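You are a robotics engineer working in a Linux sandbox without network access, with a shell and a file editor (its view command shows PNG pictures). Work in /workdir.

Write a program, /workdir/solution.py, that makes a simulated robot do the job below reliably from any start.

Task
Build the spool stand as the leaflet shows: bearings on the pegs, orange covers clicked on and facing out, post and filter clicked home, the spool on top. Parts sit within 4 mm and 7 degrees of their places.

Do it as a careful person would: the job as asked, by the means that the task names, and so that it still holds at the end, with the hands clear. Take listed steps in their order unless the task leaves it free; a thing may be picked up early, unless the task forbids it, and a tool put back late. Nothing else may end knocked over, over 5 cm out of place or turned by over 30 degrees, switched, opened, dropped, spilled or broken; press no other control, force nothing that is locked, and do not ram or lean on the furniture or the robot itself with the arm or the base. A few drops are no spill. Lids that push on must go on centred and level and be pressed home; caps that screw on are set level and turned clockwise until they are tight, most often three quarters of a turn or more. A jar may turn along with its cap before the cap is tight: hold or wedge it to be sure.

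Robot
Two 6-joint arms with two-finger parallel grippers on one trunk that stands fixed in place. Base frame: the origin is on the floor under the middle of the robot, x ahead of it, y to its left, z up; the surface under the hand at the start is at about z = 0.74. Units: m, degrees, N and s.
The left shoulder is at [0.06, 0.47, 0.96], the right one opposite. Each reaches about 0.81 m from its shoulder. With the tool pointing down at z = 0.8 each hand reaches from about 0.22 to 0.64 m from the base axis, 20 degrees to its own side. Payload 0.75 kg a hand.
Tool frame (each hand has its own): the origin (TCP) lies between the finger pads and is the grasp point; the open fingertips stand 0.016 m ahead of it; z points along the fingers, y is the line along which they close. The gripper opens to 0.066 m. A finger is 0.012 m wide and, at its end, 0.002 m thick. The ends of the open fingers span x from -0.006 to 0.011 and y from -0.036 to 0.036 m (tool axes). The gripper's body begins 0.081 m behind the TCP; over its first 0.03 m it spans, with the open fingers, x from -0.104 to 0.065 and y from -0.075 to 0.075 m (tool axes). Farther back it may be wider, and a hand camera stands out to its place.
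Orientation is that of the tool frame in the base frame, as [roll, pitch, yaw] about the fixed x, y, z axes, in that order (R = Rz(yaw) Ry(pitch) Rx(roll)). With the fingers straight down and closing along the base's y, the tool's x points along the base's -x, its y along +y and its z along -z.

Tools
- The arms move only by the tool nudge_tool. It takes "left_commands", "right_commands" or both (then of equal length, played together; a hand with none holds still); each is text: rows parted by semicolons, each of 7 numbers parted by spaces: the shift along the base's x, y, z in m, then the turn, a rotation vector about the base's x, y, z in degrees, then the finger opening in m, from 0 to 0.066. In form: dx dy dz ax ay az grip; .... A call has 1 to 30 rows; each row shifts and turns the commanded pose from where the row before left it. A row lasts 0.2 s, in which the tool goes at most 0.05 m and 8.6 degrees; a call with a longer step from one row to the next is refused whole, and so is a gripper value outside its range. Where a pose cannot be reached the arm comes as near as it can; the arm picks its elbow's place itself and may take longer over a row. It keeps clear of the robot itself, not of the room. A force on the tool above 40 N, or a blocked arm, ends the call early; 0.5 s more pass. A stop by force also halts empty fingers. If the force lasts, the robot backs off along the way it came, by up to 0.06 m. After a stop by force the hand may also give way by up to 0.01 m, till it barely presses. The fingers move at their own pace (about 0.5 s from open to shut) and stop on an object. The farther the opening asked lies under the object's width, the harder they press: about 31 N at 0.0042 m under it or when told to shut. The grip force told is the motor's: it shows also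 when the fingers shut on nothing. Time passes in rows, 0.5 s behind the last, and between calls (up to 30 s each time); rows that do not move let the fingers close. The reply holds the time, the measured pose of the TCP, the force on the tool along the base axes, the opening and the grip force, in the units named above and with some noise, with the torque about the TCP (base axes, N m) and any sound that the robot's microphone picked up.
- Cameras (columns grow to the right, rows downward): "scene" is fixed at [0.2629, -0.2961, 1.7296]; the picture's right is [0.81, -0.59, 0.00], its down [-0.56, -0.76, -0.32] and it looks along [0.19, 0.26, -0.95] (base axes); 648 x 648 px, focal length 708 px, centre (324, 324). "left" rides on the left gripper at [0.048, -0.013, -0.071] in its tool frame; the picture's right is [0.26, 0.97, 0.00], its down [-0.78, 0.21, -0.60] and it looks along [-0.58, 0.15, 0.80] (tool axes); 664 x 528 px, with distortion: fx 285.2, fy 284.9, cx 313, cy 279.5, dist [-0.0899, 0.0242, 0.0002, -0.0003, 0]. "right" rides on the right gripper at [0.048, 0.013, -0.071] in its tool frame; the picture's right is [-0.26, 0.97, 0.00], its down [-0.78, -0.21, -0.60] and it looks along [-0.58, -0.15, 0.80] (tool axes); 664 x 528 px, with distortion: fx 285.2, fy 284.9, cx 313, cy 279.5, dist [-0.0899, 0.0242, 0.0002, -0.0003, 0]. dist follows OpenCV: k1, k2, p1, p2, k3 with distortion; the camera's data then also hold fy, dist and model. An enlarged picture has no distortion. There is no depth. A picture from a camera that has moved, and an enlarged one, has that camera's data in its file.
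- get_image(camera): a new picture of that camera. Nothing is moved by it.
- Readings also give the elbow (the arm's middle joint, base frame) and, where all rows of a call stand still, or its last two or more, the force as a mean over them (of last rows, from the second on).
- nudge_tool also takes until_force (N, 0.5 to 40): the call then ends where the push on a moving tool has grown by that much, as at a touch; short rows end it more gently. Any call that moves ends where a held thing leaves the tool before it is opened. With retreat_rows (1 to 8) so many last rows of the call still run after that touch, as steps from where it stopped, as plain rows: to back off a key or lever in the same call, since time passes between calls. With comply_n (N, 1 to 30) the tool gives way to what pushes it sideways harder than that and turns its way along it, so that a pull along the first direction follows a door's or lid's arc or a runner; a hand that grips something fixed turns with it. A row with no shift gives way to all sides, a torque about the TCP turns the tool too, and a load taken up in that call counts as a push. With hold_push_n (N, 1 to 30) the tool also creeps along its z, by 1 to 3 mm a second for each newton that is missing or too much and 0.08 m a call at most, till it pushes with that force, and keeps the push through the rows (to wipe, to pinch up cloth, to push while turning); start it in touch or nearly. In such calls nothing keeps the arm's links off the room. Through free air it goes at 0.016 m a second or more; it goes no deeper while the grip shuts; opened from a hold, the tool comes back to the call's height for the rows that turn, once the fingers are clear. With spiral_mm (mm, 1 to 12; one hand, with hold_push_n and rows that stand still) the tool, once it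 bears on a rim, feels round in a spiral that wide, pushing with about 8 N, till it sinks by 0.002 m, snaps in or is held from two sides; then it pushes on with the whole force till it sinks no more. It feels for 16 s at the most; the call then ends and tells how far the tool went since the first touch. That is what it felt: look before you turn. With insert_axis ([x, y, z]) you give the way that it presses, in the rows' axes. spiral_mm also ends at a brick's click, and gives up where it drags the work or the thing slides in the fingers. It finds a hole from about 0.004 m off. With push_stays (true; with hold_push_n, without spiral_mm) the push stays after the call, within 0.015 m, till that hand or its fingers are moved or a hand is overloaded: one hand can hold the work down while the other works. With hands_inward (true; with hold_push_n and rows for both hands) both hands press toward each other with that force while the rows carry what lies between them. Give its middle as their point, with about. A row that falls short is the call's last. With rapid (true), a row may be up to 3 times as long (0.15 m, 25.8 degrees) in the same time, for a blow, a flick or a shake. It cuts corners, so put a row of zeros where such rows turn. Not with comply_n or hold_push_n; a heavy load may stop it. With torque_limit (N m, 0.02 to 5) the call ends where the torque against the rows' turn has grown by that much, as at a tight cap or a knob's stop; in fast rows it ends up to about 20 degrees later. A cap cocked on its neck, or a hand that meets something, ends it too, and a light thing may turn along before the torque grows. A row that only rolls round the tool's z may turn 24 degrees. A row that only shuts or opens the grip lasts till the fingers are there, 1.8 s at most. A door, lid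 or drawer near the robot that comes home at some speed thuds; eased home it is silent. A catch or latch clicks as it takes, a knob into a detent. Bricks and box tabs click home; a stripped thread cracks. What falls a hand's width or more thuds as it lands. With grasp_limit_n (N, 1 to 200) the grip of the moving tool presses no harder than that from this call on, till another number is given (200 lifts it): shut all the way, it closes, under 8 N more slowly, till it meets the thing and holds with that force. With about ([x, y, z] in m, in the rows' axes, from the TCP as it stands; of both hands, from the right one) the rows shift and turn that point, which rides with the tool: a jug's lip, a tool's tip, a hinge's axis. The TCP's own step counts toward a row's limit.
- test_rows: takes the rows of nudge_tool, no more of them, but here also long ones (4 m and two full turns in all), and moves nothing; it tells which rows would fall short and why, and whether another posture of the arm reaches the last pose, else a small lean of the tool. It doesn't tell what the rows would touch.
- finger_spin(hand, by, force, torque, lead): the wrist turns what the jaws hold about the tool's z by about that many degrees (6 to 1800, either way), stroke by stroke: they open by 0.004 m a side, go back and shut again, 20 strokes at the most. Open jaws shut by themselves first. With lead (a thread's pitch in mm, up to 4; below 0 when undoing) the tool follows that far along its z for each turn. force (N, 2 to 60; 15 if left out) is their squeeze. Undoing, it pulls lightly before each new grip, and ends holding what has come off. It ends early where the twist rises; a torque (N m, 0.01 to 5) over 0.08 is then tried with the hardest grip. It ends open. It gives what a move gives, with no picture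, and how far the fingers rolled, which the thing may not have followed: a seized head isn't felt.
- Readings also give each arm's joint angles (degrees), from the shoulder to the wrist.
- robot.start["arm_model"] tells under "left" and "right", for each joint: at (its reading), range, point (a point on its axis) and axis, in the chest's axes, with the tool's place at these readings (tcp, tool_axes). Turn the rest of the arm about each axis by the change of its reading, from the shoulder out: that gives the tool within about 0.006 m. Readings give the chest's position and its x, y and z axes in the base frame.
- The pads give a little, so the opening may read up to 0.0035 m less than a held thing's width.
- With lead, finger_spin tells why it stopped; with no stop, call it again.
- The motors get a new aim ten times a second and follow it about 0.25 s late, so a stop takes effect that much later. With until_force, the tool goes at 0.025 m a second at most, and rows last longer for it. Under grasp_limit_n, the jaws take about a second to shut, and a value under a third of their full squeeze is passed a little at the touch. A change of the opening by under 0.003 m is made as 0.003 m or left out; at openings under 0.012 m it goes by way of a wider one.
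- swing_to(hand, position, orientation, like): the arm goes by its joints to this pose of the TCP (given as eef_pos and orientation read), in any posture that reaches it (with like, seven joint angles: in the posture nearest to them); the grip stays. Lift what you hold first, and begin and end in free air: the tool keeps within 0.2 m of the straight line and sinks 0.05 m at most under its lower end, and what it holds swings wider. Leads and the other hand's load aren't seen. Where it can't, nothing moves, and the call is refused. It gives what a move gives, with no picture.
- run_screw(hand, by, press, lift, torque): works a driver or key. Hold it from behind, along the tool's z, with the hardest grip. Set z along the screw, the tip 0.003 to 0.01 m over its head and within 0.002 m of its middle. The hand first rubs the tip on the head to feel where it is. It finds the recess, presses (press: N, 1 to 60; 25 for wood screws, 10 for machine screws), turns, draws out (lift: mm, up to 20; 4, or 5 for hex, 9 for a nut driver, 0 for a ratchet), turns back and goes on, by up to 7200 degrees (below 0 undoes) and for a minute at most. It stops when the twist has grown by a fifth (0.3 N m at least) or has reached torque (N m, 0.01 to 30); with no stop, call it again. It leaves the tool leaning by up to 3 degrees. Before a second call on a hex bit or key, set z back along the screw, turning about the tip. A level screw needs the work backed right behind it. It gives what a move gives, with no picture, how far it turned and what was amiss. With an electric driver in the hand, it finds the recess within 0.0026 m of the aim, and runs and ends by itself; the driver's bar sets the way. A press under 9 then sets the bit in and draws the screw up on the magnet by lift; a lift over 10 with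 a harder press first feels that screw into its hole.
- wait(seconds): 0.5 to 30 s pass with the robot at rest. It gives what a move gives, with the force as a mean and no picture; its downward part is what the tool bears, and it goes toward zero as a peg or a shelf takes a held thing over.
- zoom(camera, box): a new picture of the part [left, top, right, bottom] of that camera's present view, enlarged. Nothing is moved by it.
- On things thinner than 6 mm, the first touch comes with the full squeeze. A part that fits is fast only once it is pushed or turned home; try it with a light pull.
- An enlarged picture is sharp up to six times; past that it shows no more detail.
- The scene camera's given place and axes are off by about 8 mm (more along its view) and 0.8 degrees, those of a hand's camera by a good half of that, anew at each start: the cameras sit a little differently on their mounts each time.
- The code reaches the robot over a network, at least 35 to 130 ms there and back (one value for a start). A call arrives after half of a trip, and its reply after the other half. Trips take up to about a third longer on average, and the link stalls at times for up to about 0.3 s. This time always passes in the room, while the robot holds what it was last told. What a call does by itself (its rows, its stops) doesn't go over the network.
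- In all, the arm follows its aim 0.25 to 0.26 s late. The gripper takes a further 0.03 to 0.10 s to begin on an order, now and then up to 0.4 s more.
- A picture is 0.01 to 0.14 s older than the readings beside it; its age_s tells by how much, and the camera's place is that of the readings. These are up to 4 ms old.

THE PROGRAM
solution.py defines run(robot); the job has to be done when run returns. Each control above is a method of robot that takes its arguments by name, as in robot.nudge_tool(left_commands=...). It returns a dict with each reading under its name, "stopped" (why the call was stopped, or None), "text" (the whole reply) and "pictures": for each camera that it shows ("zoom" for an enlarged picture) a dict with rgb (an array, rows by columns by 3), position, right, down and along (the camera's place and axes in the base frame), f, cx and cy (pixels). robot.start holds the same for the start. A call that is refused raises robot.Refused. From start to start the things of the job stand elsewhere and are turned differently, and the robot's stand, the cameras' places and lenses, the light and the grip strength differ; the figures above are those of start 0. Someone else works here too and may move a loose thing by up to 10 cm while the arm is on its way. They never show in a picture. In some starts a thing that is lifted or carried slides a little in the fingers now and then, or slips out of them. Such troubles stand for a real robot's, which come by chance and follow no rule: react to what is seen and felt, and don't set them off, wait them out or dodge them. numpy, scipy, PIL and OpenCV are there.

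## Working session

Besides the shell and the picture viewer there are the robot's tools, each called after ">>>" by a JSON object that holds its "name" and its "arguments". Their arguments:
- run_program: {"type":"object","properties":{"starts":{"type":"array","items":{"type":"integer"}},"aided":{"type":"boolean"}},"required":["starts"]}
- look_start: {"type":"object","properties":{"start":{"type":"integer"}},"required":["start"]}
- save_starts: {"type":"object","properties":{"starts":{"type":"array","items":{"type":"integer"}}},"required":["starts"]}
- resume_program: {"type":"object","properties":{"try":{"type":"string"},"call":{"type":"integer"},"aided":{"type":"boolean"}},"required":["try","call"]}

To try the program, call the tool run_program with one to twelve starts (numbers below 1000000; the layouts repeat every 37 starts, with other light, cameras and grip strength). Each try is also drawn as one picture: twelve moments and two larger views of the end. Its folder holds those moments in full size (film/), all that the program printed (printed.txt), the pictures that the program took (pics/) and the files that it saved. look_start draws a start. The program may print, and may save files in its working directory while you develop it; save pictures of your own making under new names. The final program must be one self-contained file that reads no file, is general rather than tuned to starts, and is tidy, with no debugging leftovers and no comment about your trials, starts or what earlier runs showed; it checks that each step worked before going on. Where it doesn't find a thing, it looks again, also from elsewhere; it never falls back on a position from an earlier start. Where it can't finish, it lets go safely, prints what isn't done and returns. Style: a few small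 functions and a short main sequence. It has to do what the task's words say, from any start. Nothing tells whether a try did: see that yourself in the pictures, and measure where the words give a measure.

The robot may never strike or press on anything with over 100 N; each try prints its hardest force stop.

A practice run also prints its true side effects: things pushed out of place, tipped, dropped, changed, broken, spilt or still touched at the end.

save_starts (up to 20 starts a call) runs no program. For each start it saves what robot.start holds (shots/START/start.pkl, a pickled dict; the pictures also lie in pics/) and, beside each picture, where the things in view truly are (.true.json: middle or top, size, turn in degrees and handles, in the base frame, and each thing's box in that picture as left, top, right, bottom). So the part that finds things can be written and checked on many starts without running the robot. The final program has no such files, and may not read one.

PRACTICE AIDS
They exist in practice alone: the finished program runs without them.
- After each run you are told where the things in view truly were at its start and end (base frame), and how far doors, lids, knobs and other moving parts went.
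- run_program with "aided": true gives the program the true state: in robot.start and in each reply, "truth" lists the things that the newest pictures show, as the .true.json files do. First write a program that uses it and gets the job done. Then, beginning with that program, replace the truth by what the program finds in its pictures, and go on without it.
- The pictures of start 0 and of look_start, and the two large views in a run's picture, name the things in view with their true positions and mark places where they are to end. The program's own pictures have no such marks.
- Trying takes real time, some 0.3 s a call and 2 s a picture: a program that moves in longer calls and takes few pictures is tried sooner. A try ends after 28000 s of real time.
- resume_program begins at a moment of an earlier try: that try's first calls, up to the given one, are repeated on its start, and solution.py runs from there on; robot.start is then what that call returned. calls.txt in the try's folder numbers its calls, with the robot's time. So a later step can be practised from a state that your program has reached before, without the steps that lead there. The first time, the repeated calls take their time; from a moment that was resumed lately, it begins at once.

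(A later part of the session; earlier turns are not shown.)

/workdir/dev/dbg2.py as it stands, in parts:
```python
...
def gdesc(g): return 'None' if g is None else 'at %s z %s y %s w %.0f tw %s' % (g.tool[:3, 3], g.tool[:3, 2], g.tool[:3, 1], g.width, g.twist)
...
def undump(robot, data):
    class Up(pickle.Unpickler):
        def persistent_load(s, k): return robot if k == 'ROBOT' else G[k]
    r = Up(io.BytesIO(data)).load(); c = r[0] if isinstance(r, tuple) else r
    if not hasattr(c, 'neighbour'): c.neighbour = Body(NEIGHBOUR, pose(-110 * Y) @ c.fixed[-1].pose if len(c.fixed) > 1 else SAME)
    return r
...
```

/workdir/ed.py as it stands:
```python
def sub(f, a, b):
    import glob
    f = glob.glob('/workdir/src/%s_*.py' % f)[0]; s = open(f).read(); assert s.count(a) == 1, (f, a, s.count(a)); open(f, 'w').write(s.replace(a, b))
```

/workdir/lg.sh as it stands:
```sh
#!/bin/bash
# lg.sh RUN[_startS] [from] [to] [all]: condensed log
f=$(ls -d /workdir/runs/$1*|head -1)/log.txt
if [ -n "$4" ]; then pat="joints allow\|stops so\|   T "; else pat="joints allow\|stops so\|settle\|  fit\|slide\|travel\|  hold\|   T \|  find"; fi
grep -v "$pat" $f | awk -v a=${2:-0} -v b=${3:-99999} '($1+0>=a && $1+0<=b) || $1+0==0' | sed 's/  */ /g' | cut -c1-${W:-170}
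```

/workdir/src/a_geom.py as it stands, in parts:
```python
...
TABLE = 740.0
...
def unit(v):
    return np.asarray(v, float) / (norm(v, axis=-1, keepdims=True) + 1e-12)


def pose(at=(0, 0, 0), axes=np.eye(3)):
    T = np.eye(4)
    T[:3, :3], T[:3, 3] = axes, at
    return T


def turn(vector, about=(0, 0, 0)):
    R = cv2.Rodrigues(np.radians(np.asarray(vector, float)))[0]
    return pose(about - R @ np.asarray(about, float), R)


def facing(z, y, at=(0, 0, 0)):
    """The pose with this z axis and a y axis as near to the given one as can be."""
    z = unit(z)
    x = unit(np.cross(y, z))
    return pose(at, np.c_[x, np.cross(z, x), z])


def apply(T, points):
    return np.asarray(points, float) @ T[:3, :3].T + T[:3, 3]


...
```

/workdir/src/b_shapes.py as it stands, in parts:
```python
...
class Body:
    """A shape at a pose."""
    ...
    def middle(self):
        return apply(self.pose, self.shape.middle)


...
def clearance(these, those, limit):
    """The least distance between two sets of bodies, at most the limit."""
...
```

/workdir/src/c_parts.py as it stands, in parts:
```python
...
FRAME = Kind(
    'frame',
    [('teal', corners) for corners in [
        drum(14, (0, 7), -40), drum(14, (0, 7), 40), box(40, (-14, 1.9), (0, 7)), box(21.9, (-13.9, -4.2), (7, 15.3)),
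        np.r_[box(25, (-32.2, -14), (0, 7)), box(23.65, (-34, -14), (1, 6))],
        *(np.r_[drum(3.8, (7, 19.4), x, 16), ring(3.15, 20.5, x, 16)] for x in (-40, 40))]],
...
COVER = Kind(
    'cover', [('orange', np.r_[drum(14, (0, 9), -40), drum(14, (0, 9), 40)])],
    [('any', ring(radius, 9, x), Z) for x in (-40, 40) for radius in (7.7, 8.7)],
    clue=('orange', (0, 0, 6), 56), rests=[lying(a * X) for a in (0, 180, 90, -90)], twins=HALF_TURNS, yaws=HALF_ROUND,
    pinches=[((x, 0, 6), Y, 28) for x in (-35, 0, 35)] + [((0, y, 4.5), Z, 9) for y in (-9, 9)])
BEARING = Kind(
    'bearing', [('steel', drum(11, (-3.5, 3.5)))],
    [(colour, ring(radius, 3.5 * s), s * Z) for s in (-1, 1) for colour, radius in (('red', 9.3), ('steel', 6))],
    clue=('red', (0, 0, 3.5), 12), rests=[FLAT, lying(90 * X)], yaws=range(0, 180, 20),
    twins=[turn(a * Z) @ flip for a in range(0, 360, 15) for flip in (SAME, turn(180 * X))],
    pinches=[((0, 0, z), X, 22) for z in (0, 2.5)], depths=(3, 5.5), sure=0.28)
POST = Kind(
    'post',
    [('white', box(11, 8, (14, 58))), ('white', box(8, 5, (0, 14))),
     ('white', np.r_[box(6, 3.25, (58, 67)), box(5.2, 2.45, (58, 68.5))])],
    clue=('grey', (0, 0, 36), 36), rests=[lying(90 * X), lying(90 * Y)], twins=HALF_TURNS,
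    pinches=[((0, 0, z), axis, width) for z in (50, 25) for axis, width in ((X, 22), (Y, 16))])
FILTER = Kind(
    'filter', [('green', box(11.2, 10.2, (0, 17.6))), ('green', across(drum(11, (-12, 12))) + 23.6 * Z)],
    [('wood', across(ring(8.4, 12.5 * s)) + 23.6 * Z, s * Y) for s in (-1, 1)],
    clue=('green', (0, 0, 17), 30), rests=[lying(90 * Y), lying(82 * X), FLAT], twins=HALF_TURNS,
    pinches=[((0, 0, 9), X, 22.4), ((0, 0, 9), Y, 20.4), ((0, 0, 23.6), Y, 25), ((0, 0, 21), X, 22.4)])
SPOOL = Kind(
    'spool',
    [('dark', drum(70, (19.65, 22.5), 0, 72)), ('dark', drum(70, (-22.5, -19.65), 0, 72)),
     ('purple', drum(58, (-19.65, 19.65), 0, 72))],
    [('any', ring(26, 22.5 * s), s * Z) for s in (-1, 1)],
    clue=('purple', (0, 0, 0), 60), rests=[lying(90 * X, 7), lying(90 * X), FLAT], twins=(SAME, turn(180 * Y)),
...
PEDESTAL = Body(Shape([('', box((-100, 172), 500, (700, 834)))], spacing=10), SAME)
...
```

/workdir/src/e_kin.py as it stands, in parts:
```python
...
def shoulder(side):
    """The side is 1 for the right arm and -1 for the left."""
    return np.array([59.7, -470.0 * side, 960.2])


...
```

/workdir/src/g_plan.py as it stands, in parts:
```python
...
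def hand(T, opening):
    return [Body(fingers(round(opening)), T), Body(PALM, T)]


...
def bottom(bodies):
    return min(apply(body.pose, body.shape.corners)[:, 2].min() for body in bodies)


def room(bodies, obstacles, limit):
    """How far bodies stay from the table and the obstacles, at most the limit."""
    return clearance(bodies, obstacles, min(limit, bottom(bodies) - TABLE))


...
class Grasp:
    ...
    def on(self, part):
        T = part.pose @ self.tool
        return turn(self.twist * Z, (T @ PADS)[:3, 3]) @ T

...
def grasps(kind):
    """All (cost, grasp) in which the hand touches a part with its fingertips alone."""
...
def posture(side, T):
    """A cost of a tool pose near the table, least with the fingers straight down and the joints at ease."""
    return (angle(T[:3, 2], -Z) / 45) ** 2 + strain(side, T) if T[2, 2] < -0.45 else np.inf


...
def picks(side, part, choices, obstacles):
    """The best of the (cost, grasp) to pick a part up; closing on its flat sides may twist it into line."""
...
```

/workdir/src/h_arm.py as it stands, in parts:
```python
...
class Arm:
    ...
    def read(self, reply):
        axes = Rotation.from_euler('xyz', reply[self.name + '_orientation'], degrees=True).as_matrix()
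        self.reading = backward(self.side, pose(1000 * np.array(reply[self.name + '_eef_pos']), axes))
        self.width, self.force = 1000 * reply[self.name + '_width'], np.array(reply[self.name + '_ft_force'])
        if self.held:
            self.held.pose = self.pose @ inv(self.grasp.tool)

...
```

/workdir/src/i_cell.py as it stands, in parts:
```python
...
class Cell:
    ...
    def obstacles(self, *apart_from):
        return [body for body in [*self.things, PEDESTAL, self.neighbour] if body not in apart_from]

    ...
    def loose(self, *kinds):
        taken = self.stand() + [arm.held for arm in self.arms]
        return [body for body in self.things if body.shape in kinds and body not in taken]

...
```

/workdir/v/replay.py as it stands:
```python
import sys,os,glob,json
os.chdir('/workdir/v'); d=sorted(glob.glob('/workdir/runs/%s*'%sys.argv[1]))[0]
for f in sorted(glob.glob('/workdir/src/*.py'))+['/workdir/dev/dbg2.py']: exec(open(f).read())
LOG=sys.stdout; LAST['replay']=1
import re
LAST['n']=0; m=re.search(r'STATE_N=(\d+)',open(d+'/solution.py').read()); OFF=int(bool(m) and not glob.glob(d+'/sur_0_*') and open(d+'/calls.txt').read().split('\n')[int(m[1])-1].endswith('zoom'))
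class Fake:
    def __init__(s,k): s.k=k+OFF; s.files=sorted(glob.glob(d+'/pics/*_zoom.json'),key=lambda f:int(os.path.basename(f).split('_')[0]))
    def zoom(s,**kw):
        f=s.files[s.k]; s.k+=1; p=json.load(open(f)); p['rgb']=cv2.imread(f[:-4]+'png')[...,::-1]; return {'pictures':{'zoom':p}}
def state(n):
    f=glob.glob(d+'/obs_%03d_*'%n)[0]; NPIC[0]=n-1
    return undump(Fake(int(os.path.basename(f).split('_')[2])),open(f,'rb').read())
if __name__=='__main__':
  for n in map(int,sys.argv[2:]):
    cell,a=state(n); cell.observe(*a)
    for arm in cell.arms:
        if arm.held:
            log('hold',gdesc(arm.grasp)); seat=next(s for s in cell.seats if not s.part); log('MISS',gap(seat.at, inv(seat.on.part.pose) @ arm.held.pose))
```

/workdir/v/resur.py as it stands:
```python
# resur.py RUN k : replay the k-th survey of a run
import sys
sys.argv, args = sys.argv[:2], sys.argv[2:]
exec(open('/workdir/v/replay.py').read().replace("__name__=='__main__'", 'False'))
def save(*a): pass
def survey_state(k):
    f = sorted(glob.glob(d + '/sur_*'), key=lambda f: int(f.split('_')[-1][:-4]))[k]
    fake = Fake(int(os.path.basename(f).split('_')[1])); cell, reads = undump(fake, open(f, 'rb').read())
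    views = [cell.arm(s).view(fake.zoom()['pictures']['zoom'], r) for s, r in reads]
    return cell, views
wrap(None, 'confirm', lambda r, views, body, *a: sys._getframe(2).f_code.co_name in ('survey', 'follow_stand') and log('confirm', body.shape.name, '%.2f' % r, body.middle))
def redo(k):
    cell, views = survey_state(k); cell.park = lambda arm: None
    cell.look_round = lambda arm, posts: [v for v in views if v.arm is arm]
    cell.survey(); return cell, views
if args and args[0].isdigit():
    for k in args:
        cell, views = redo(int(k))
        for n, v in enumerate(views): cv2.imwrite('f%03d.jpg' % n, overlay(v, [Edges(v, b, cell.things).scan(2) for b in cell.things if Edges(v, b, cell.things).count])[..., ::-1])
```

>>> {"name": "run_program", "arguments": {"starts": [129,131,132,133,135,136,137], "aided": false}}

```text
start 129: the program ran to its end; ended at 1992 s after 1204 calls; force stops 0; side effects: none; picture: runs/051_start129/film.png
truly, at the start (base frame, m): stand base middle [0.418, -0.229, 0.756], turned 90.0 degrees; roller frame middle [0.465, -0.039, 0.75], turned -96.0 degrees; ball bearing middle [0.541, 0.126, 0.755], turned -82.0 degrees; ball bearing middle [0.548, 0.075, 0.755], turned -82.0 degrees; roller frame middle [0.445, 0.169, 0.75], turned 102.0 degrees; ball bearing middle [0.556, 0.024, 0.755], turned -82.0 degrees; ball bearing middle [0.564, -0.028, 0.755], turned -82.0 degrees; small spool middle [0.599, -0.423, 0.817], turned -18.0 degrees; frame cover middle [0.338, -0.069, 0.744], turned 14.0 degrees; frame cover middle [0.335, 0.163, 0.744], turned 129.0 degrees; guide post middle [0.449, -0.435, 0.78], turned -58.0 degrees; dust filter middle [0.313, -0.43, 0.751], turned -178.0 degrees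; post holder middle [0.449, -0.435, 0.749], turned -58.0 degrees; spool chock middle [0.599, -0.423, 0.75], turned -108.0 degrees; bearing rack middle [0.552, 0.049, 0.748], turned -82.0 degrees; leaflet middle [0.802, -0.186, 0.873], turned -93.0 degrees
truly, at the end (base frame, m): stand base middle [0.418, -0.231, 0.756], turned 90.0 degrees; roller frame middle [0.395, -0.251, 0.779], turned 0.0 degrees; ball bearing middle [0.436, -0.208, 0.789], turned 169.0 degrees; ball bearing middle [0.356, -0.208, 0.789], turned 3.0 degrees; roller frame middle [0.396, -0.21, 0.779], turned 180.0 degrees; ball bearing middle [0.355, -0.253, 0.789], turned -175.0 degrees; ball bearing middle [0.435, -0.253, 0.789], turned 175.0 degrees; small spool middle [0.599, -0.423, 0.817], turned -18.0 degrees; frame cover middle [0.405, 0.07, 0.754], turned 17.0 degrees; frame cover middle [0.396, -0.2, 0.788], turned 180.0 degrees; guide post middle [0.449, -0.435, 0.78], turned -58.0 degrees; dust filter middle [0.313, -0.43, 0.751], turned -178.0 degrees; post holder middle [0.449, -0.435, 0.749], turned -58.0 degrees; red tape gun middle [0.464, 0.449, 0.769], turned 10.0 degrees; brown carton right bottom flap middle [0.338, 0.655, 0.744], turned to -0.0 degrees (shut 90.0, open 0.0); brown carton back bottom flap middle [0.334, 0.685, 0.751], turned to 0.0 degrees (shut 90.0, open 0.0)
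truly, parts that move: brown carton right bottom flap turns from 90 (shut) to 0 (open) degrees: -0 at the start, -0 to -0 on the way, -0 at the end; brown carton back bottom flap turns from 90 (shut) to 0 (open) degrees: 0 at the start, 0 to 0 on the way, 0 at the end; brown carton right wall turns from 90 (shut) to 0 (open) degrees: 2 at the start, 2 to 2 on the way, 2 at the end; brown carton right top flap turns from 90 (shut) to 0 (open) degrees: -0 at the start, -0 to -0 on the way, -0 at the end; brown carton back wall turns from 90 (shut) to 0 (open) degrees: 178 at the start, 178 to 178 on the way, 178 at the end
Trying again: the left arm fell short: stopped in row 4 (left hand): the held thing left the tool; the commanded pose is now the measured one.
Trying again: the cover is not where it was.
Trying again: the cover has slipped in the right hand.
Trying again: the grip on the cover missed.
Trying again: the grip on the cover missed.
Trying again: the cover had to be dragged within reach first.
Trying again: the cover had to be dragged within reach first.
Trying again: the cover had to be dragged within reach first.
Trying again: the cover had to be dragged within reach first.
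Trying again: the cover had to be dragged within reach first.
Trying again: the cover had to be dragged within reach first.
Trying again: the cover had to be dragged within reach first.
Not done: cover, post, filter, spool.

start 131: the program ran to its end; ended at 2388 s after 1440 calls; force stops 0; side effects: none; picture: runs/051_start131/film.png
truly, at the start (base frame, m): stand base middle [0.483, -0.185, 0.756], turned -102.0 degrees; roller frame middle [0.339, -0.01, 0.75], turned -137.0 degrees; ball bearing middle [0.49, 0.225, 0.755], turned -90.0 degrees; ball bearing middle [0.49, 0.173, 0.755], turned -90.0 degrees; roller frame middle [0.345, 0.283, 0.75], turned -44.0 degrees; ball bearing middle [0.49, 0.121, 0.755], turned -90.0 degrees; ball bearing middle [0.49, 0.069, 0.755], turned -90.0 degrees; small spool middle [0.514, -0.357, 0.817], turned -14.0 degrees; frame cover middle [0.288, -0.135, 0.744], turned -19.0 degrees; frame cover middle [0.574, 0.25, 0.744], turned -67.0 degrees; guide post middle [0.278, -0.237, 0.78], turned -98.0 degrees; dust filter middle [0.436, -0.445, 0.751], turned -72.0 degrees; post holder middle [0.278, -0.237, 0.749], turned -98.0 degrees; bearing rack middle [0.49, 0.147, 0.748], turned -90.0 degrees; spool chock middle [0.514, -0.357, 0.75], turned -104.0 degrees; leaflet middle [0.739, -0.011, 0.873], turned -88.0 degrees
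truly, at the end (base frame, m): stand base middle [0.482, -0.187, 0.756], turned -102.0 degrees; roller frame middle [0.509, -0.171, 0.779], turned 168.0 degrees; ball bearing middle [0.46, -0.205, 0.789], turned -18.0 degrees; ball bearing middle [0.538, -0.222, 0.789], turned -18.0 degrees; roller frame middle [0.499, -0.212, 0.779], turned -12.0 degrees; ball bearing middle [0.47, -0.161, 0.789], turned 170.0 degrees; ball bearing middle [0.548, -0.179, 0.789], turned -13.0 degrees; small spool middle [0.431, -0.352, 0.776], turned 42.0 degrees; frame cover middle [0.497, -0.222, 0.788], turned 168.0 degrees; frame cover middle [0.511, -0.161, 0.788], turned 168.0 degrees; guide post middle [0.41, -0.171, 0.79], turned -102.0 degrees; dust filter middle [0.41, -0.171, 0.831], turned -102.0 degrees; post holder middle [0.278, -0.237, 0.749], turned -98.0 degrees; red tape gun middle [0.414, 0.549, 0.769], turned 10.0 degrees; spool chock middle [0.514, -0.358, 0.75], turned -104.0 degrees; bearing rack middle [0.49, 0.147, 0.748], turned -90.0 degrees
truly, parts that move: brown carton right top flap turns from 90 (shut) to 0 (open) degrees: -0 at the start, -0 to -0 on the way, -0 at the end; brown carton right bottom flap turns from 90 (shut) to 0 (open) degrees: -0 at the start, -0 to -0 on the way, -0 at the end; brown carton right wall turns from 90 (shut) to 0 (open) degrees: 2 at the start, 2 to 2 on the way, 2 at the end
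Trying again: the frame has slipped in the left hand.
Trying again: the bearing has slipped in the left hand.
Trying again: the bearing is not where it was.
Trying again: the spool has slipped in the right hand.
Trying again: a spool is not in sight.
Trying again: a spool is not in sight.
Trying again: a spool is not in sight.
Trying again: a spool is not in sight.
Trying again: a spool is not in sight.
Trying again: a spool is not in sight.
Trying again: a spool is not in sight.
Trying again: a spool is not in sight.
Trying again: a spool is not in sight.
Not done: spool.

start 132: the program ran to its end; ended at 1640 s after 1066 calls; force stops 0; side effects: none; picture: runs/051_start132/film.png
truly, at the start (base frame, m): stand base middle [0.426, -0.122, 0.756], turned -96.0 degrees; roller frame middle [0.618, 0.101, 0.75], turned 93.0 degrees; ball bearing middle [0.5, 0.197, 0.755], turned -89.0 degrees; ball bearing middle [0.501, 0.145, 0.755], turned -89.0 degrees; roller frame middle [0.291, 0.119, 0.75], turned 151.0 degrees; ball bearing middle [0.502, 0.093, 0.755], turned -89.0 degrees; ball bearing middle [0.503, 0.041, 0.755], turned -89.0 degrees; small spool middle [0.51, -0.417, 0.817], turned 23.0 degrees; frame cover middle [0.258, -0.108, 0.744], turned -109.0 degrees; frame cover middle [0.311, 0.309, 0.744], turned 18.0 degrees; guide post middle [0.32, -0.316, 0.78], turned -114.0 degrees; dust filter middle [0.517, -0.243, 0.751], turned 23.0 degrees; bearing rack middle [0.502, 0.119, 0.748], turned -89.0 degrees; red tape gun middle [0.414, 0.499, 0.769], turned 10.0 degrees; post holder middle [0.32, -0.316, 0.749], turned -114.0 degrees
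truly, at the end (base frame, m): stand base middle [0.425, -0.126, 0.756], turned -98.0 degrees; roller frame middle [0.45, -0.109, 0.779], turned 172.0 degrees; ball bearing middle [0.405, -0.146, 0.789], turned -12.0 degrees; ball bearing middle [0.484, -0.157, 0.788], turned -5.0 degrees; roller frame middle [0.445, -0.15, 0.779], turned -8.0 degrees; ball bearing middle [0.49, -0.113, 0.789], turned -6.0 degrees; ball bearing middle [0.411, -0.102, 0.789], turned -9.0 degrees; small spool middle [0.447, -0.13, 0.859], turned 146.0 degrees; frame cover middle [0.443, -0.16, 0.788], turned -8.0 degrees; frame cover middle [0.452, -0.099, 0.788], turned -8.0 degrees; guide post middle [0.353, -0.116, 0.79], turned -98.0 degrees; dust filter middle [0.353, -0.116, 0.831], turned 82.0 degrees; post holder middle [0.32, -0.316, 0.749], turned -114.0 degrees; red tape gun middle [0.414, 0.499, 0.769], turned 10.0 degrees; spool chock middle [0.51, -0.417, 0.75], turned -67.0 degrees; brown carton right bottom flap middle [0.287, 0.705, 0.744], turned to -0.0 degrees (shut 90.0, open 0.0)
truly, parts that move: brown carton right bottom flap turns from 90 (shut) to 0 (open) degrees: -0 at the start, -0 to -0 on the way, -0 at the end; brown carton right wall turns from 90 (shut) to 0 (open) degrees: 2 at the start, 2 to 2 on the way, 2 at the end; brown carton right top flap turns from 90 (shut) to 0 (open) degrees: -0 at the start, -0 to -0 on the way, -0 at the end; brown carton back bottom flap turns from 90 (shut) to 0 (open) degrees: 0 at the start, 0 to 0 on the way, 0 at the end
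Trying again: the bearing has slipped in the left hand.
Trying again: the cover is not where it was.
The spool stand is built.

start 133: the program ran to its end; ended at 1647 s after 1000 calls; force stops 0; side effects: none; picture: runs/051_start133/film.png
truly, at the start (base frame, m): stand base middle [0.481, -0.202, 0.756], turned 51.0 degrees; roller frame middle [0.277, 0.029, 0.75], turned 111.0 degrees; ball bearing middle [0.53, 0.158, 0.755], turned -96.0 degrees; ball bearing middle [0.525, 0.106, 0.755], turned -96.0 degrees; roller frame middle [0.411, 0.014, 0.75], turned -172.0 degrees; ball bearing middle [0.52, 0.054, 0.755], turned -96.0 degrees; ball bearing middle [0.515, 0.002, 0.755], turned -96.0 degrees; small spool middle [0.461, -0.388, 0.817], turned -20.0 degrees; frame cover middle [0.277, -0.224, 0.744], turned -52.0 degrees; frame cover middle [0.31, 0.208, 0.744], turned -137.0 degrees; guide post middle [0.288, -0.34, 0.78], turned -122.0 degrees; dust filter middle [0.314, -0.412, 0.751], turned 29.0 degrees; post holder middle [0.288, -0.34, 0.749], turned -122.0 degrees; spool chock middle [0.461, -0.388, 0.75], turned -110.0 degrees; bearing rack middle [0.522, 0.08, 0.748], turned -96.0 degrees; leaflet middle [0.776, -0.204, 0.873], turned -85.0 degrees
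truly, at the end (base frame, m): 
truly, parts that move: brown carton right bottom flap turns from 90 (shut) to 0 (open) degrees: -0 at the start, -0 to -0 on the way, -0 at the end; brown carton right wall turns from 90 (shut) to 0 (open) degrees: 2 at the start, 2 to 2 on the way, 2 at the end
Trying again: the bearing has slipped in the right hand.
Trying again: the cover is not where it was.
Trying again: there is no way to pick up a bearing.
Trying again: there is no way to pick up a bearing.
Trying again: there is no way to pick up a bearing.
Trying again: there is no way to pick up a bearing.
Trying again: there is no way to pick up a bearing.
Trying again: there is no way to pick up a bearing.
Trying again: there is no way to pick up a bearing.
Trying again: there is no way to pick up a bearing.
Trying again: there is no way to pick up a bearing.
Trying again: there is no way to pick up a bearing.
Not done: bearing, cover, post, filter, spool.

start 135: the program ran to its end; ended at 1098 s after 639 calls; force stops 0; side effects: none; picture: runs/051_start135/film.png
truly, at the start (base frame, m): stand base middle [0.441, -0.177, 0.756], turned -85.0 degrees; roller frame middle [0.535, 0.291, 0.75], turned 14.0 degrees; ball bearing middle [0.456, 0.169, 0.755], turned -60.0 degrees; ball bearing middle [0.483, 0.124, 0.755], turned -60.0 degrees; roller frame middle [0.354, 0.253, 0.75], turned 61.0 degrees; ball bearing middle [0.509, 0.079, 0.755], turned -60.0 degrees; ball bearing middle [0.535, 0.034, 0.755], turned -60.0 degrees; small spool middle [0.516, -0.358, 0.817], turned -14.0 degrees; frame cover middle [0.362, -0.026, 0.744], turned -55.0 degrees; frame cover middle [0.623, 0.183, 0.744], turned -119.0 degrees; guide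 post middle [0.4, -0.312, 0.78], turned -89.0 degrees; dust filter middle [0.297, -0.29, 0.751], turned 28.0 degrees; bearing rack middle [0.496, 0.102, 0.748], turned -60.0 degrees; post holder middle [0.4, -0.312, 0.749], turned -89.0 degrees; red tape gun middle [0.464, 0.499, 0.769], turned 10.0 degrees
truly, at the end (base frame, m): stand base middle [0.441, -0.177, 0.756], turned -85.0 degrees; roller frame middle [0.395, 0.269, 0.746], turned -157.0 degrees; ball bearing middle [0.456, 0.169, 0.755], turned -60.0 degrees; ball bearing middle [0.483, 0.125, 0.755], turned -71.0 degrees; roller frame middle [0.466, -0.195, 0.779], turned 5.0 degrees; ball bearing middle [0.509, 0.08, 0.755], turned -73.0 degrees; ball bearing middle [0.535, 0.034, 0.755], turned -60.0 degrees; small spool middle [0.516, -0.358, 0.817], turned -14.0 degrees; frame cover middle [0.362, -0.026, 0.744], turned -55.0 degrees; frame cover middle [0.623, 0.183, 0.744], turned -119.0 degrees; guide post middle [0.4, -0.312, 0.78], turned -89.0 degrees; dust filter middle [0.297, -0.29, 0.751], turned 28.0 degrees; post holder middle [0.4, -0.312, 0.749], turned -89.0 degrees; red tape gun middle [0.464, 0.499, 0.769], turned 10.0 degrees; spool chock middle [0.516, -0.358, 0.75], turned -104.0 degrees; brown carton right wall middle [0.42, 0.705, 0.744], turned to 2.0 degrees (shut 90.0, open 0.0)
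truly, parts that move: brown carton right wall turns from 90 (shut) to 0 (open) degrees: 2 at the start, 2 to 2 on the way, 2 at the end; brown carton right bottom flap turns from 90 (shut) to 0 (open) degrees: -0 at the start, -0 to -0 on the way, -0 at the end; brown carton right top flap turns from 90 (shut) to 0 (open) degrees: -0 at the start, -0 to -0 on the way, -0 at the end; brown carton back bottom flap turns from 90 (shut) to 0 (open) degrees: 0 at the start, 0 to 0 on the way, 0 at the end
Trying again: the frame has slipped in the right hand.
Trying again: the frame had to be dragged within reach first.
Trying again: the frame had to be dragged within reach first.
Trying again: the frame had to be dragged within reach first.
Trying again: the frame had to be dragged within reach first.
Trying again: the frame had to be dragged within reach first.
Trying again: the frame had to be dragged within reach first.
Trying again: the frame had to be dragged within reach first.
Trying again: the frame had to be dragged within reach first.
Trying again: the frame had to be dragged within reach first.
Trying again: there is no way to pick up a frame.
Not done: frame, bearing, bearing, cover, bearing, bearing, cover, post, filter, spool.

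start 136: the program ran to its end; ended at 2006 s after 1257 calls; force stops 0; side effects: none; picture: runs/051_start136/film.png
truly, at the start (base frame, m): stand base middle [0.546, -0.345, 0.756], turned 10.0 degrees; roller frame middle [0.353, -0.149, 0.75], turned -61.0 degrees; ball bearing middle [0.592, -0.026, 0.755], turned -80.0 degrees; ball bearing middle [0.601, -0.078, 0.755], turned -80.0 degrees; roller frame middle [0.398, 0.083, 0.75], turned 127.0 degrees; ball bearing middle [0.61, -0.129, 0.755], turned -80.0 degrees; ball bearing middle [0.619, -0.18, 0.755], turned -80.0 degrees; small spool middle [0.536, -0.547, 0.817], turned -23.0 degrees; frame cover middle [0.384, -0.056, 0.744], turned -3.0 degrees; frame cover middle [0.306, 0.045, 0.744], turned -97.0 degrees; guide post middle [0.392, -0.348, 0.78], turned -73.0 degrees; dust filter middle [0.344, -0.25, 0.751], turned 145.0 degrees; post holder middle [0.392, -0.348, 0.749], turned -73.0 degrees; spool chock middle [0.536, -0.547, 0.75], turned -113.0 degrees; bearing rack middle [0.606, -0.103, 0.748], turned -80.0 degrees; leaflet middle [0.828, -0.235, 0.873], turned -78.0 degrees
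truly, at the end (base frame, m): stand base middle [0.55, -0.344, 0.756], turned 9.0 degrees; roller frame middle [0.567, -0.319, 0.779], turned 99.0 degrees; ball bearing middle [0.53, -0.365, 0.789], turned 101.0 degrees; ball bearing middle [0.519, -0.286, 0.789], turned 102.0 degrees; roller frame middle [0.526, -0.325, 0.779], turned -81.0 degrees; ball bearing middle [0.563, -0.279, 0.789], turned 96.0 degrees; ball bearing middle [0.575, -0.358, 0.789], turned 101.0 degrees; small spool middle [0.547, -0.322, 0.859], turned 100.0 degrees; frame cover middle [0.516, -0.326, 0.788], turned 99.0 degrees; frame cover middle [0.577, -0.317, 0.788], turned -81.0 degrees; guide post middle [0.561, -0.417, 0.79], turned 8.0 degrees; dust filter middle [0.561, -0.417, 0.831], turned -172.0 degrees; post holder middle [0.394, -0.348, 0.749], turned -74.0 degrees; red tape gun middle [0.464, 0.349, 0.769], turned 10.0 degrees; brown carton right bottom flap middle [0.338, 0.555, 0.744], turned to -0.0 degrees (shut 90.0, open 0.0); brown carton back bottom flap middle [0.334, 0.585, 0.751], turned to 0.0 degrees (shut 90.0, open 0.0)
truly, parts that move: brown carton right bottom flap turns from 90 (shut) to 0 (open) degrees: -0 at the start, -0 to -0 on the way, -0 at the end; brown carton back bottom flap turns from 90 (shut) to 0 (open) degrees: 0 at the start, 0 to 0 on the way, 0 at the end; brown carton right wall turns from 90 (shut) to 0 (open) degrees: 2 at the start, 2 to 2 on the way, 2 at the end; brown carton back wall turns from 90 (shut) to 0 (open) degrees: 178 at the start, 178 to 178 on the way, 178 at the end; brown carton right top flap turns from 90 (shut) to 0 (open) degrees: -0 at the start, -0 to -0 on the way, -0 at the end; brown carton back top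 flap turns from 90 (shut) to 0 (open) degrees: 0 at the start, 0 to 0 on the way, 0 at the end
Trying again: the bearing has slipped in the right hand.
Trying again: the bearing has slipped in the right hand.
Trying again: the post has slipped in the right hand.
Trying again: the spool has slipped in the right hand.
The spool stand is built.

start 137: the program ran to its end; ended at 1603 s after 997 calls; force stops 0; side effects: none; picture: runs/051_start137/film.png
truly, at the start (base frame, m): stand base middle [0.403, -0.223, 0.756], turned -86.0 degrees; roller frame middle [0.573, -0.064, 0.75], turned 67.0 degrees; ball bearing middle [0.493, 0.128, 0.755], turned -95.0 degrees; ball bearing middle [0.489, 0.076, 0.755], turned -95.0 degrees; roller frame middle [0.298, 0.044, 0.75], turned 21.0 degrees; ball bearing middle [0.485, 0.024, 0.755], turned -95.0 degrees; ball bearing middle [0.481, -0.028, 0.755], turned -95.0 degrees; small spool middle [0.491, -0.43, 0.817], turned -33.0 degrees; frame cover middle [0.369, -0.076, 0.744], turned -43.0 degrees; frame cover middle [0.301, 0.158, 0.744], turned -131.0 degrees; guide post middle [0.33, -0.373, 0.78], turned -93.0 degrees; dust filter middle [0.363, -0.469, 0.751], turned -48.0 degrees; bearing rack middle [0.487, 0.05, 0.748], turned -95.0 degrees; post holder middle [0.33, -0.373, 0.749], turned -93.0 degrees; spool chock middle [0.491, -0.43, 0.75], turned -123.0 degrees; leaflet middle [0.751, -0.166, 0.873], turned -86.0 degrees
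truly, at the end (base frame, m): stand base middle [0.403, -0.222, 0.756], turned -86.0 degrees; roller frame middle [0.424, -0.2, 0.779], turned -176.0 degrees; ball bearing middle [0.387, -0.246, 0.789], turned -174.0 degrees; ball bearing middle [0.467, -0.24, 0.789], turned -2.0 degrees; roller frame middle [0.427, -0.241, 0.779], turned 4.0 degrees; ball bearing middle [0.384, -0.201, 0.789], turned 9.0 degrees; ball bearing middle [0.463, -0.196, 0.789], turned 6.0 degrees; small spool middle [0.425, -0.221, 0.859], turned 20.0 degrees; frame cover middle [0.423, -0.19, 0.788], turned 4.0 degrees; frame cover middle [0.428, -0.251, 0.788], turned 4.0 degrees; guide post middle [0.33, -0.227, 0.79], turned -86.0 degrees; dust filter middle [0.33, -0.227, 0.831], turned -87.0 degrees; post holder middle [0.33, -0.373, 0.749], turned -93.0 degrees; red tape gun middle [0.414, 0.449, 0.769], turned 10.0 degrees; spool chock middle [0.491, -0.43, 0.75], turned -123.0 degrees; brown carton right bottom flap middle [0.288, 0.655, 0.744], turned to -0.0 degrees (shut 90.0, open 0.0)
truly, parts that move: brown carton right bottom flap turns from 90 (shut) to 0 (open) degrees: -0 at the start, -0 to -0 on the way, -0 at the end; brown carton right wall turns from 90 (shut) to 0 (open) degrees: 2 at the start, 2 to 2 on the way, 2 at the end; brown carton right top flap turns from 90 (shut) to 0 (open) degrees: -0 at the start, -0 to -0 on the way, -0 at the end; brown carton back bottom flap turns from 90 (shut) to 0 (open) degrees: 0 at the start, 0 to 0 on the way, 0 at the end; brown carton back top flap turns from 90 (shut) to 0 (open) degrees: 0 at the start, 0 to 0 on the way, 0 at the end
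Trying again: the bearing has slipped in the left hand.
Trying again: the bearing has to be taken in another way.
The spool stand is built.
```

```bash
cd /workdir; grep -h "DROP" runs/051_*/log.txt | sed 's/  */ /g'; W=215 ./lg.sh 051_start129 860 1060 all | grep "DROP\|TROUBLE\|recognise\|route\|find\|grip.* 0 \|DRAG\|fit f.*cov" | grep -v "close cov" | cut -c1-170 | head -50
```

```text
 144 88 DROP frame [468.1 -40.4 754.8]
 766 215 DROP cover [403.4 37. 878.7]
 133 79 DROP frame [339.4 -14.6 777.2]
 528 167 DROP bearing [392.9 33.4 870.6]
1023 256 DROP spool [ 519. -231. 936.6]
 299 109 DROP bearing [502.1 146.7 784.9]
 935 228 DROP filter [ 516.3 -244.6 763.2]
1031 242 DROP spool [ 505.8 -417.9 818.5]
 232 99 DROP bearing [ 492.7 -122. 841.5]
 404 138 DROP bearing [521.5 52.3 761.4]
 88 69 DROP frame [419.9 -11.3 867.7]
 549 203 DROP bearing [609.8 -84.3 773.5]
 698 230 DROP bearing [597.5 -33.5 819.7]
 932 266 DROP post [ 401.4 -350.8 854. ]
1159 312 DROP spool [ 537.5 -552.7 879.5]
 225 93 DROP bearing [498.5 126.6 773.2]
 862 234 route cover 9.9 -1 at [-31.4 0. -9. ] z [0. 0. 1.] y [-0. -1. 0.] w 28 tw 0 => at [ 3.6 22. 4.5] z [-0. -1. 0.] y [ 0. 0. -1.] w 9 tw 0
 864 234 fit f165 cov 0.68 cov[ 1.1 0.1 0. -0. 0.1 -0. ] L[ 0.8 -0.1 1.2 -0.1 -0.8 0. ]
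 867 234 fit f166 cov 0.72 cov[-3.2 -0.1 -0.2 -0.3 -0.6 0. ] L[-0.1 0. -1.3 -0.3 0.5 -0. ]
 870 234 fit f167 cov 0.73 L[ 0. -0. -1.8 -0.3 -0.2 0. ]
 877 234 grip left 0 0.0 F [-14.3 7. 12.1]
 877 234 TROUBLE the grip on the cover missed < take < pick
 878 234 grip left 0 0.0 F [-14.4 6.4 10.9]
 907 237 DRAG [619.7 267.3 743.5]
 909 238 fit f168 cov 0.67 cov[-2. -0.1 0. 0.1 0.1 -0.2] L[-0.9 0.6 2.5 0.7 -1.8 -0.2]
 913 238 fit f169 cov 0.54 cov[-1. -0.3 -0.2 0.2 -0. -0.3] L[-0.3 0. -1.3 0.1 -0.2 -0. ]
 916 238 fit f170 cov 0.44 L[-0.2 0. -1.2 0.1 -0.1 -0. ]
 928 238 TROUBLE the cover had to be dragged within reach first < drag < drag
 929 238 grip left 0 0.0 F [ 1.9 -0.3 -7.1]
 958 241 DRAG [619.3 267.4 743.1]
 960 241 fit f171 cov 0.66 cov[-2.8 0.3 0. 0.1 0.1 -0.1] L[-1.4 0.5 2.7 0.3 -1.5 -0.1]
 963 242 fit f172 cov 0.53 L[-0.2 0. -1.1 0.1 -0.1 -0. ]
 968 242 fit f173 cov 0.48 cov[ 1. -0.3 -0.2 0.1 -0.1 -1.1] L[-0.2 0. -1.3 0.1 -0.1 -0. ]
 976 242 TROUBLE the cover had to be dragged within reach first < drag < drag
 977 242 grip left 0 0.0 F [ 3.1 -1.1 -7.2]
1006 245 DRAG [619.7 267.3 742.8]
1008 245 fit f174 cov 0.67 cov[-2.1 -0.7 -0.1 0.1 -0.2 0.6] L[-0.8 2.2 -5.4 2. -0.8 -0.3]
1011 245 fit f175 cov 0.54 cov[-0.6 1.2 -0. 0.1 -0.2 0.3]
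1015 245 fit f176 cov 0.52
1021 245 TROUBLE the cover had to be dragged within reach first < drag < drag
1022 245 grip left 0 0.0 F [ 2.9 -1.4 -6.5]
1051 248 DRAG [619.6 267.7 742.7]
1053 249 fit f177 cov 0.65 cov[-2.1 1. -0. -0.1 0. 0.1] L[ 0.2 -2.2 -2.9 0.1 -1.9 0.4]
1057 249 fit f178 cov 0.63 cov[ 1.1 -1.4 -0.2 -0.1 -0.3 -0.4] L[-0.1 -0.2 -1.3 -0.2 0. -0. ]
1060 249 fit f179 cov 0.64 L[ 0. -0.3 -1.5 0. -0.2 0. ]
```

```bash
cd /workdir && W=215 ./lg.sh 051_start129 766 862 all | grep "recognise\|find" | cut -c1-200; echo; W=215 ./lg.sh 051_start133 232 760 all | grep "DROP\|TROUBLE\|recognise\|find\|DRAG\|DONE" | cut -c1-170 | head -24; echo;  W=215 ./lg.sh 051_start135 88 640 all | grep "DROP\|TROUBLE\|recognise\|find\|DRAG\|DONE" | cut -c1-170 | grep -v "dragged" | head -20
```

```text
 815 228 find cover 1 0.56[618. 267. 744.] 0.54[844. 267. 744.] 0.51[806. 267. 744.] 0.42[529. 268. 744.] 0.41[416. 60. 745.] 0.29[606. 460. 745.]
 817 229 recognise cover [618. 267. 744.] -> 0.68 [618. 268. 744.] up [ 0. 0. -1.] x [ 1. -0.]

 232 99 DROP bearing [ 492.7 -122. 841.5]
 235 99 TROUBLE the bearing has slipped in the right hand < send < send
 239 99 TROUBLE the bearing has slipped in the right hand < send < send
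 281 110 find bearing 1 0.56[646. -35. 744.] 0.20[387. 423. 743.]
 283 111 recognise bearing [646. -35. 744.] -> 0.81 [645. -35. 744.] up [-0. 0. 1.] x [-0.9 0.4]
 391 131 DONE 2 bearing
 404 138 DROP bearing [521.5 52.3 761.4]
 479 149 DONE 3 bearing
 482 151 TROUBLE the cover is not where it was < approach < take
 528 161 find cover 1 0.76[249. 289. 744.] 0.10[491. 472. 745.] 0.06[468. 438. 745.]
 530 162 recognise cover [249. 289. 744.] -> 0.84 [248. 289. 744.] up [0. 0. 1.] x [0.7 0.7]
 648 187 DONE 4 cover
 730 203 DONE 5 bearing
 730 203 DRAG [645.6 -35. 743.5]
 730 204 TROUBLE there is no way to pick up a bearing < choose < drag
 760 208 DRAG [646.3 -35.1 743.5]
 760 209 TROUBLE there is no way to pick up a bearing < choose < drag

 88 69 DROP frame [419.9 -11.3 867.7]
 91 69 TROUBLE the frame has slipped in the right hand < send < send
 95 69 TROUBLE the frame has slipped in the right hand < send < send
 137 80 find frame 1 0.36[462. 84. 750.]
 139 82 recognise frame [462. 84. 750.] -> 0.61 [456. 84. 746.] up [-0. 0.4 -0.9] x [-0.9 -0.4]
 218 92 DONE 0 frame
 218 92 DRAG [456.5 83.8 746.4]
 266 103 find frame 1 0.37[432. 85. 750.]
 268 105 recognise frame [432. 85. 750.] -> 0.97 [425. 87. 746.] up [-0. 0.4 -0.9] x [-0.9 -0.5]
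 268 105 DRAG [424.8 86.5 746.4]
 316 114 find frame 1 0.32[377. 120. 750.]
 318 116 recognise frame [377. 120. 750.] -> 0.98 [370. 116. 746.] up [-0. 0.4 -0.9] x [-0.8 -0.6]
 318 116 DRAG [370.1 116. 746.4]
 363 124 find frame 1 0.40[381. 180. 750.]
 365 126 recognise frame [381. 180. 750.] -> 0.98 [377. 180. 746.] up [-0. 0.4 -0.9] x [-0.7 -0.7]
 365 126 DRAG [376.9 179.6 746.4]
 410 134 find frame 1 0.38[421. 231. 750.]
 412 135 recognise frame [421. 231. 750.] -> 0.97 [412. 229. 746.] up [-0. 0.4 -0.9] x [-0.7 -0.7]
 412 135 DRAG [412.3 228.6 746.4]
 456 143 find frame 1 0.45[447. 280. 750.]
```

```bash
cd /workdir && export OMP_NUM_THREADS=1 OPENBLAS_NUM_THREADS=1 && cat > v/t52.py <<'EOF'
import sys
sys.argv=['x','051_start135']
exec(open('/workdir/v/resur.py').read())
for kind in (FRAME,COVER,BEARING,POST,FILTER,SPOOL):
  for k,rest in enumerate(kind.rests):
    out=[]
    for yaw in range(0,360,45):
        part=Body(kind,pose([400,100,0])@turn(yaw*Z)@rest)
        h=picks(-1,part,grasps(kind),[PEDESTAL]); out.append('%.1f/%d'%(h[0][0],len(h)) if h else '-')
    print(kind.name,k,*out)
EOF
python3 v/t52.py
```

```text
frame 0 1.4/120 1.5/120 1.4/120 1.4/106 1.4/120 1.5/120 1.4/120 1.4/107
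frame 1 - - - - - - - -
frame 2 0.7/120 0.8/120 0.7/120 0.7/120 0.7/120 0.8/120 0.7/120 0.7/120
frame 3 0.9/109 0.9/87 1.0/113 1.1/119 1.1/79 1.0/60 1.1/89 1.1/119
cover 0 1.3/111 1.4/120 1.3/108 1.3/71 1.3/111 1.4/120 1.3/108 1.3/71
cover 1 2.7/14 2.8/14 2.7/13 2.6/10 2.7/14 2.8/14 2.7/13 2.6/10
cover 2 0.7/120 0.8/120 0.7/120 0.6/120 0.7/120 0.7/120 0.7/120 0.6/120
cover 3 0.7/120 0.7/120 0.7/120 0.6/120 0.7/120 0.8/120 0.7/120 0.6/120
bearing 0 1.6/66 1.6/66 1.6/66 1.6/66 1.6/66 1.6/66 1.6/66 1.6/66
bearing 1 0.7/106 0.7/57 0.8/111 0.8/120 0.7/106 0.7/57 0.8/111 0.8/120
post 0 1.1/40 1.1/14 1.1/40 1.1/52 0.9/48 0.9/16 0.9/46 1.1/52
post 1 0.9/54 0.9/72 0.8/66 0.7/21 0.8/63 0.9/72 0.9/54 0.9/19
filter 0 0.8/27 0.8/36 0.7/33 0.7/9 0.7/33 0.8/36 0.8/27 0.8/12
filter 1 0.8/65 0.8/18 0.8/66 0.8/84 0.7/66 0.7/22 0.8/64 0.8/84
filter 2 0.7/95 0.7/66 0.7/98 0.6/91 0.7/95 0.7/66 0.7/98 0.6/91
spool 0 0.6/12 0.7/18 0.6/12 0.6/4 0.6/12 0.7/18 0.6/12 0.6/4
spool 1 0.6/12 0.7/18 0.6/12 0.6/4 0.6/12 0.7/18 0.6/12 0.6/4
spool 2 0.6/44 0.6/44 0.6/44 0.6/44 0.6/44 0.6/44 0.6/44 0.6/44
```

```bash
cd /workdir && export OMP_NUM_THREADS=1 OPENBLAS_NUM_THREADS=1 && cat > v/t53.py <<'EOF'
import sys
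sys.argv=['x','051_start135']
exec(open('/workdir/v/resur.py').read())
rest=FRAME.rests[1]
for p,a,w in FRAME.pinches: print(p,np.round(a,2),w,apply(rest,p)[2]-TABLE, rest[2,:3]@a)
part=Body(FRAME,pose([400,100,0])@rest)
n=0
for c,g in grasps(FRAME):
    T=g.on(part)
    if abs(T[2,1])<.3 and T[2,2]<-.8:
        print(gdesc(g),'%.1f %.1f'%(bottom(hand(T,g.opening))-TABLE, clearance(hand(T,g.opening),[part],6))); n+=1
        if n>14: break
EOF
python3 v/t53.py
```

```text
(0, -24, 5.5) [1. 0. 0.] 50 4.824931426828698 0.0
(0, -16, 5.5) [0. 1. 0.] 36 8.205877520754257 0.4226182617406995
(0, -8, 7.6) [0. 0. 1.] 15.3 9.683577261902883 -0.9063077870366499
(0, -25, 3.5) [0. 0. 1.] 7 6.214928739161223 -0.9063077870366499
(-39, 0, 5.5) [0. 1. 0.] 28 14.967769708605488 0.4226182617406995
(-40, 0, 5.5) [0.4 0.9 0. ] 28 14.967769708605488 0.38302222155948906
(39, 0, 5.5) [0. 1. 0.] 28 14.967769708605488 0.4226182617406995
(40, 0, 5.5) [-0.4  0.9  0. ] 28 14.967769708605488 0.38302222155948906
```

```bash
cd /workdir && export OMP_NUM_THREADS=1 OPENBLAS_NUM_THREADS=1 && python3 - <<'EOF'
from ed import sub
sub('g', "if abs((part.pose @ plain.tool)[2, 1]) < 0.3", "if abs((part.pose @ plain.tool)[2, 1]) < 0.75")
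EOF
python3 v/t52.py | grep "frame 1\|bearing"; cat > v/t54.py <<'EOF'
import sys
sys.argv=['x','051_start133']
exec(open('/workdir/v/resur.py').read())
cell=undump(None,open(d+'/state_survey_760.pkl','rb').read())
part=cell.loose(BEARING)[0]; obs=cell.obstacles(part)
for b in obs: print(getattr(b.shape,'name',''),b.middle.round(),round(clearance([part],[b],99)),end='; ')
print()
spot=part.middle+7*Z
for side in (1,-1):
 for lean in (30,40,50,60):
  for head in (-40,-20,0,20,40):
    out=[]
    for roll in range(0,360,45):
        outward = turn(head*Z)[:3,:3]@unit((spot - shoulder(side)) * [1, 1, 0])
        T = facing(np.tan(np.radians(lean)) * outward - Z, outward, spot) @ turn(roll * Z) @ pose([-3.6, 0, -16])
        c=posture(side,T)
        if c<99: out.append('%d:%.1f/%.0f'%(roll,c,room(hand(T,0),obs,20)))
    if out: print(side,lean,head,*out)
EOF
python3 v/t54.py
```

```text
frame 1 1.7/40 1.6/74 1.7/46 1.6/45 1.6/33 2.5/28 1.6/41 1.6/43
bearing 0 1.6/66 1.6/66 1.6/66 1.6/66 1.6/66 1.6/66 1.6/66 1.6/66
bearing 1 0.7/106 0.7/57 0.8/111 0.8/120 0.7/106 0.7/57 0.8/111 0.8/120
base [ 480. -204.  758.] 99; chock [ 459. -393.  750.] 99; spool [ 459. -394.  817.] 99; leaflet [ 786. -212.  872.] 15; rack [525.  80. 746.] 99; frame [ 475. -174.  780.] 99; frame [ 450. -207.  779.] 99; cover [ 481. -166.  789.] 99; filter [ 312. -416.  751.] 99; bearing [ 418. -183.  789.] 99; bearing [ 506. -199.  789.] 99; bearing [ 444. -149.  790.] 99; holder [ 285. -344.  749.] 99; post [ 285. -344.  780.] 99; cover [250. 288. 744.] 99;  [ 36.   0. 767.] 99;  [550. 599. 752.] 99; 
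1 50 0 0:3.1/8 45:3.3/-6 135:3.3/-6 180:3.1/8 225:3.0/7 270:3.0/7 315:3.0/7
```

```bash
cd /workdir && export OMP_NUM_THREADS=1 OPENBLAS_NUM_THREADS=1 && sed -i 's/for lean in (30,40,50,60)/for lean in (35,40,45,50,55,60,65,70)/; s/(-40,-20,0,20,40)/(-15,-8,0,8,15)/; s/range(0,360,45)/range(0,360,90)/; s/c=posture(side,T)/c=strain(side,T)/; s/room(hand(T,0),obs,20))/min(room(hand(backed(T,k),0),obs,20) for k in (10,34)))/; /^for b in obs/d' v/t54.py && python3 v/t54.py
```

```text
1 45 -8 90:2.3/-6
1 45 0 0:1.7/16 180:1.7/16
1 45 8 90:2.3/-7
1 50 -15 0:2.0/14 90:1.8/-9
1 50 -8 0:1.9/14 90:2.1/-9 180:1.7/14 270:1.7/13
1 50 0 0:1.9/14 180:1.9/14 270:1.8/13
1 50 8 0:1.7/14 90:2.1/-9 180:1.9/14 270:1.7/13
1 50 15 90:1.8/-9 180:2.0/14
1 55 -15 90:1.9/-23 180:1.8/3 270:1.8/8
1 55 -8 180:2.1/3 270:2.1/8
1 55 8 0:2.1/3 270:2.1/8
1 55 15 0:1.8/3 90:1.9/-23 270:1.8/8
1 60 -15 0:3.2/-8 90:2.0/-37 180:2.0/-8 270:2.1/-2
1 60 -8 90:2.5/-37 180:2.5/-8
1 60 8 0:2.5/-8 90:2.5/-37
1 60 15 0:2.0/-8 90:2.0/-37 180:3.2/-8 270:2.1/-2
1 65 -15 0:2.5/-19 270:2.3/-11
1 65 -8 0:2.8/-19 90:2.6/-51 180:2.6/-19 270:3.0/-11
1 65 8 0:2.6/-19 90:2.6/-51 180:2.8/-19 270:3.0/-11
1 65 15 180:2.5/-19 270:2.3/-11
1 70 -8 0:2.9/-30 270:3.5/-21
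1 70 8 180:2.9/-30 270:3.5/-21
```

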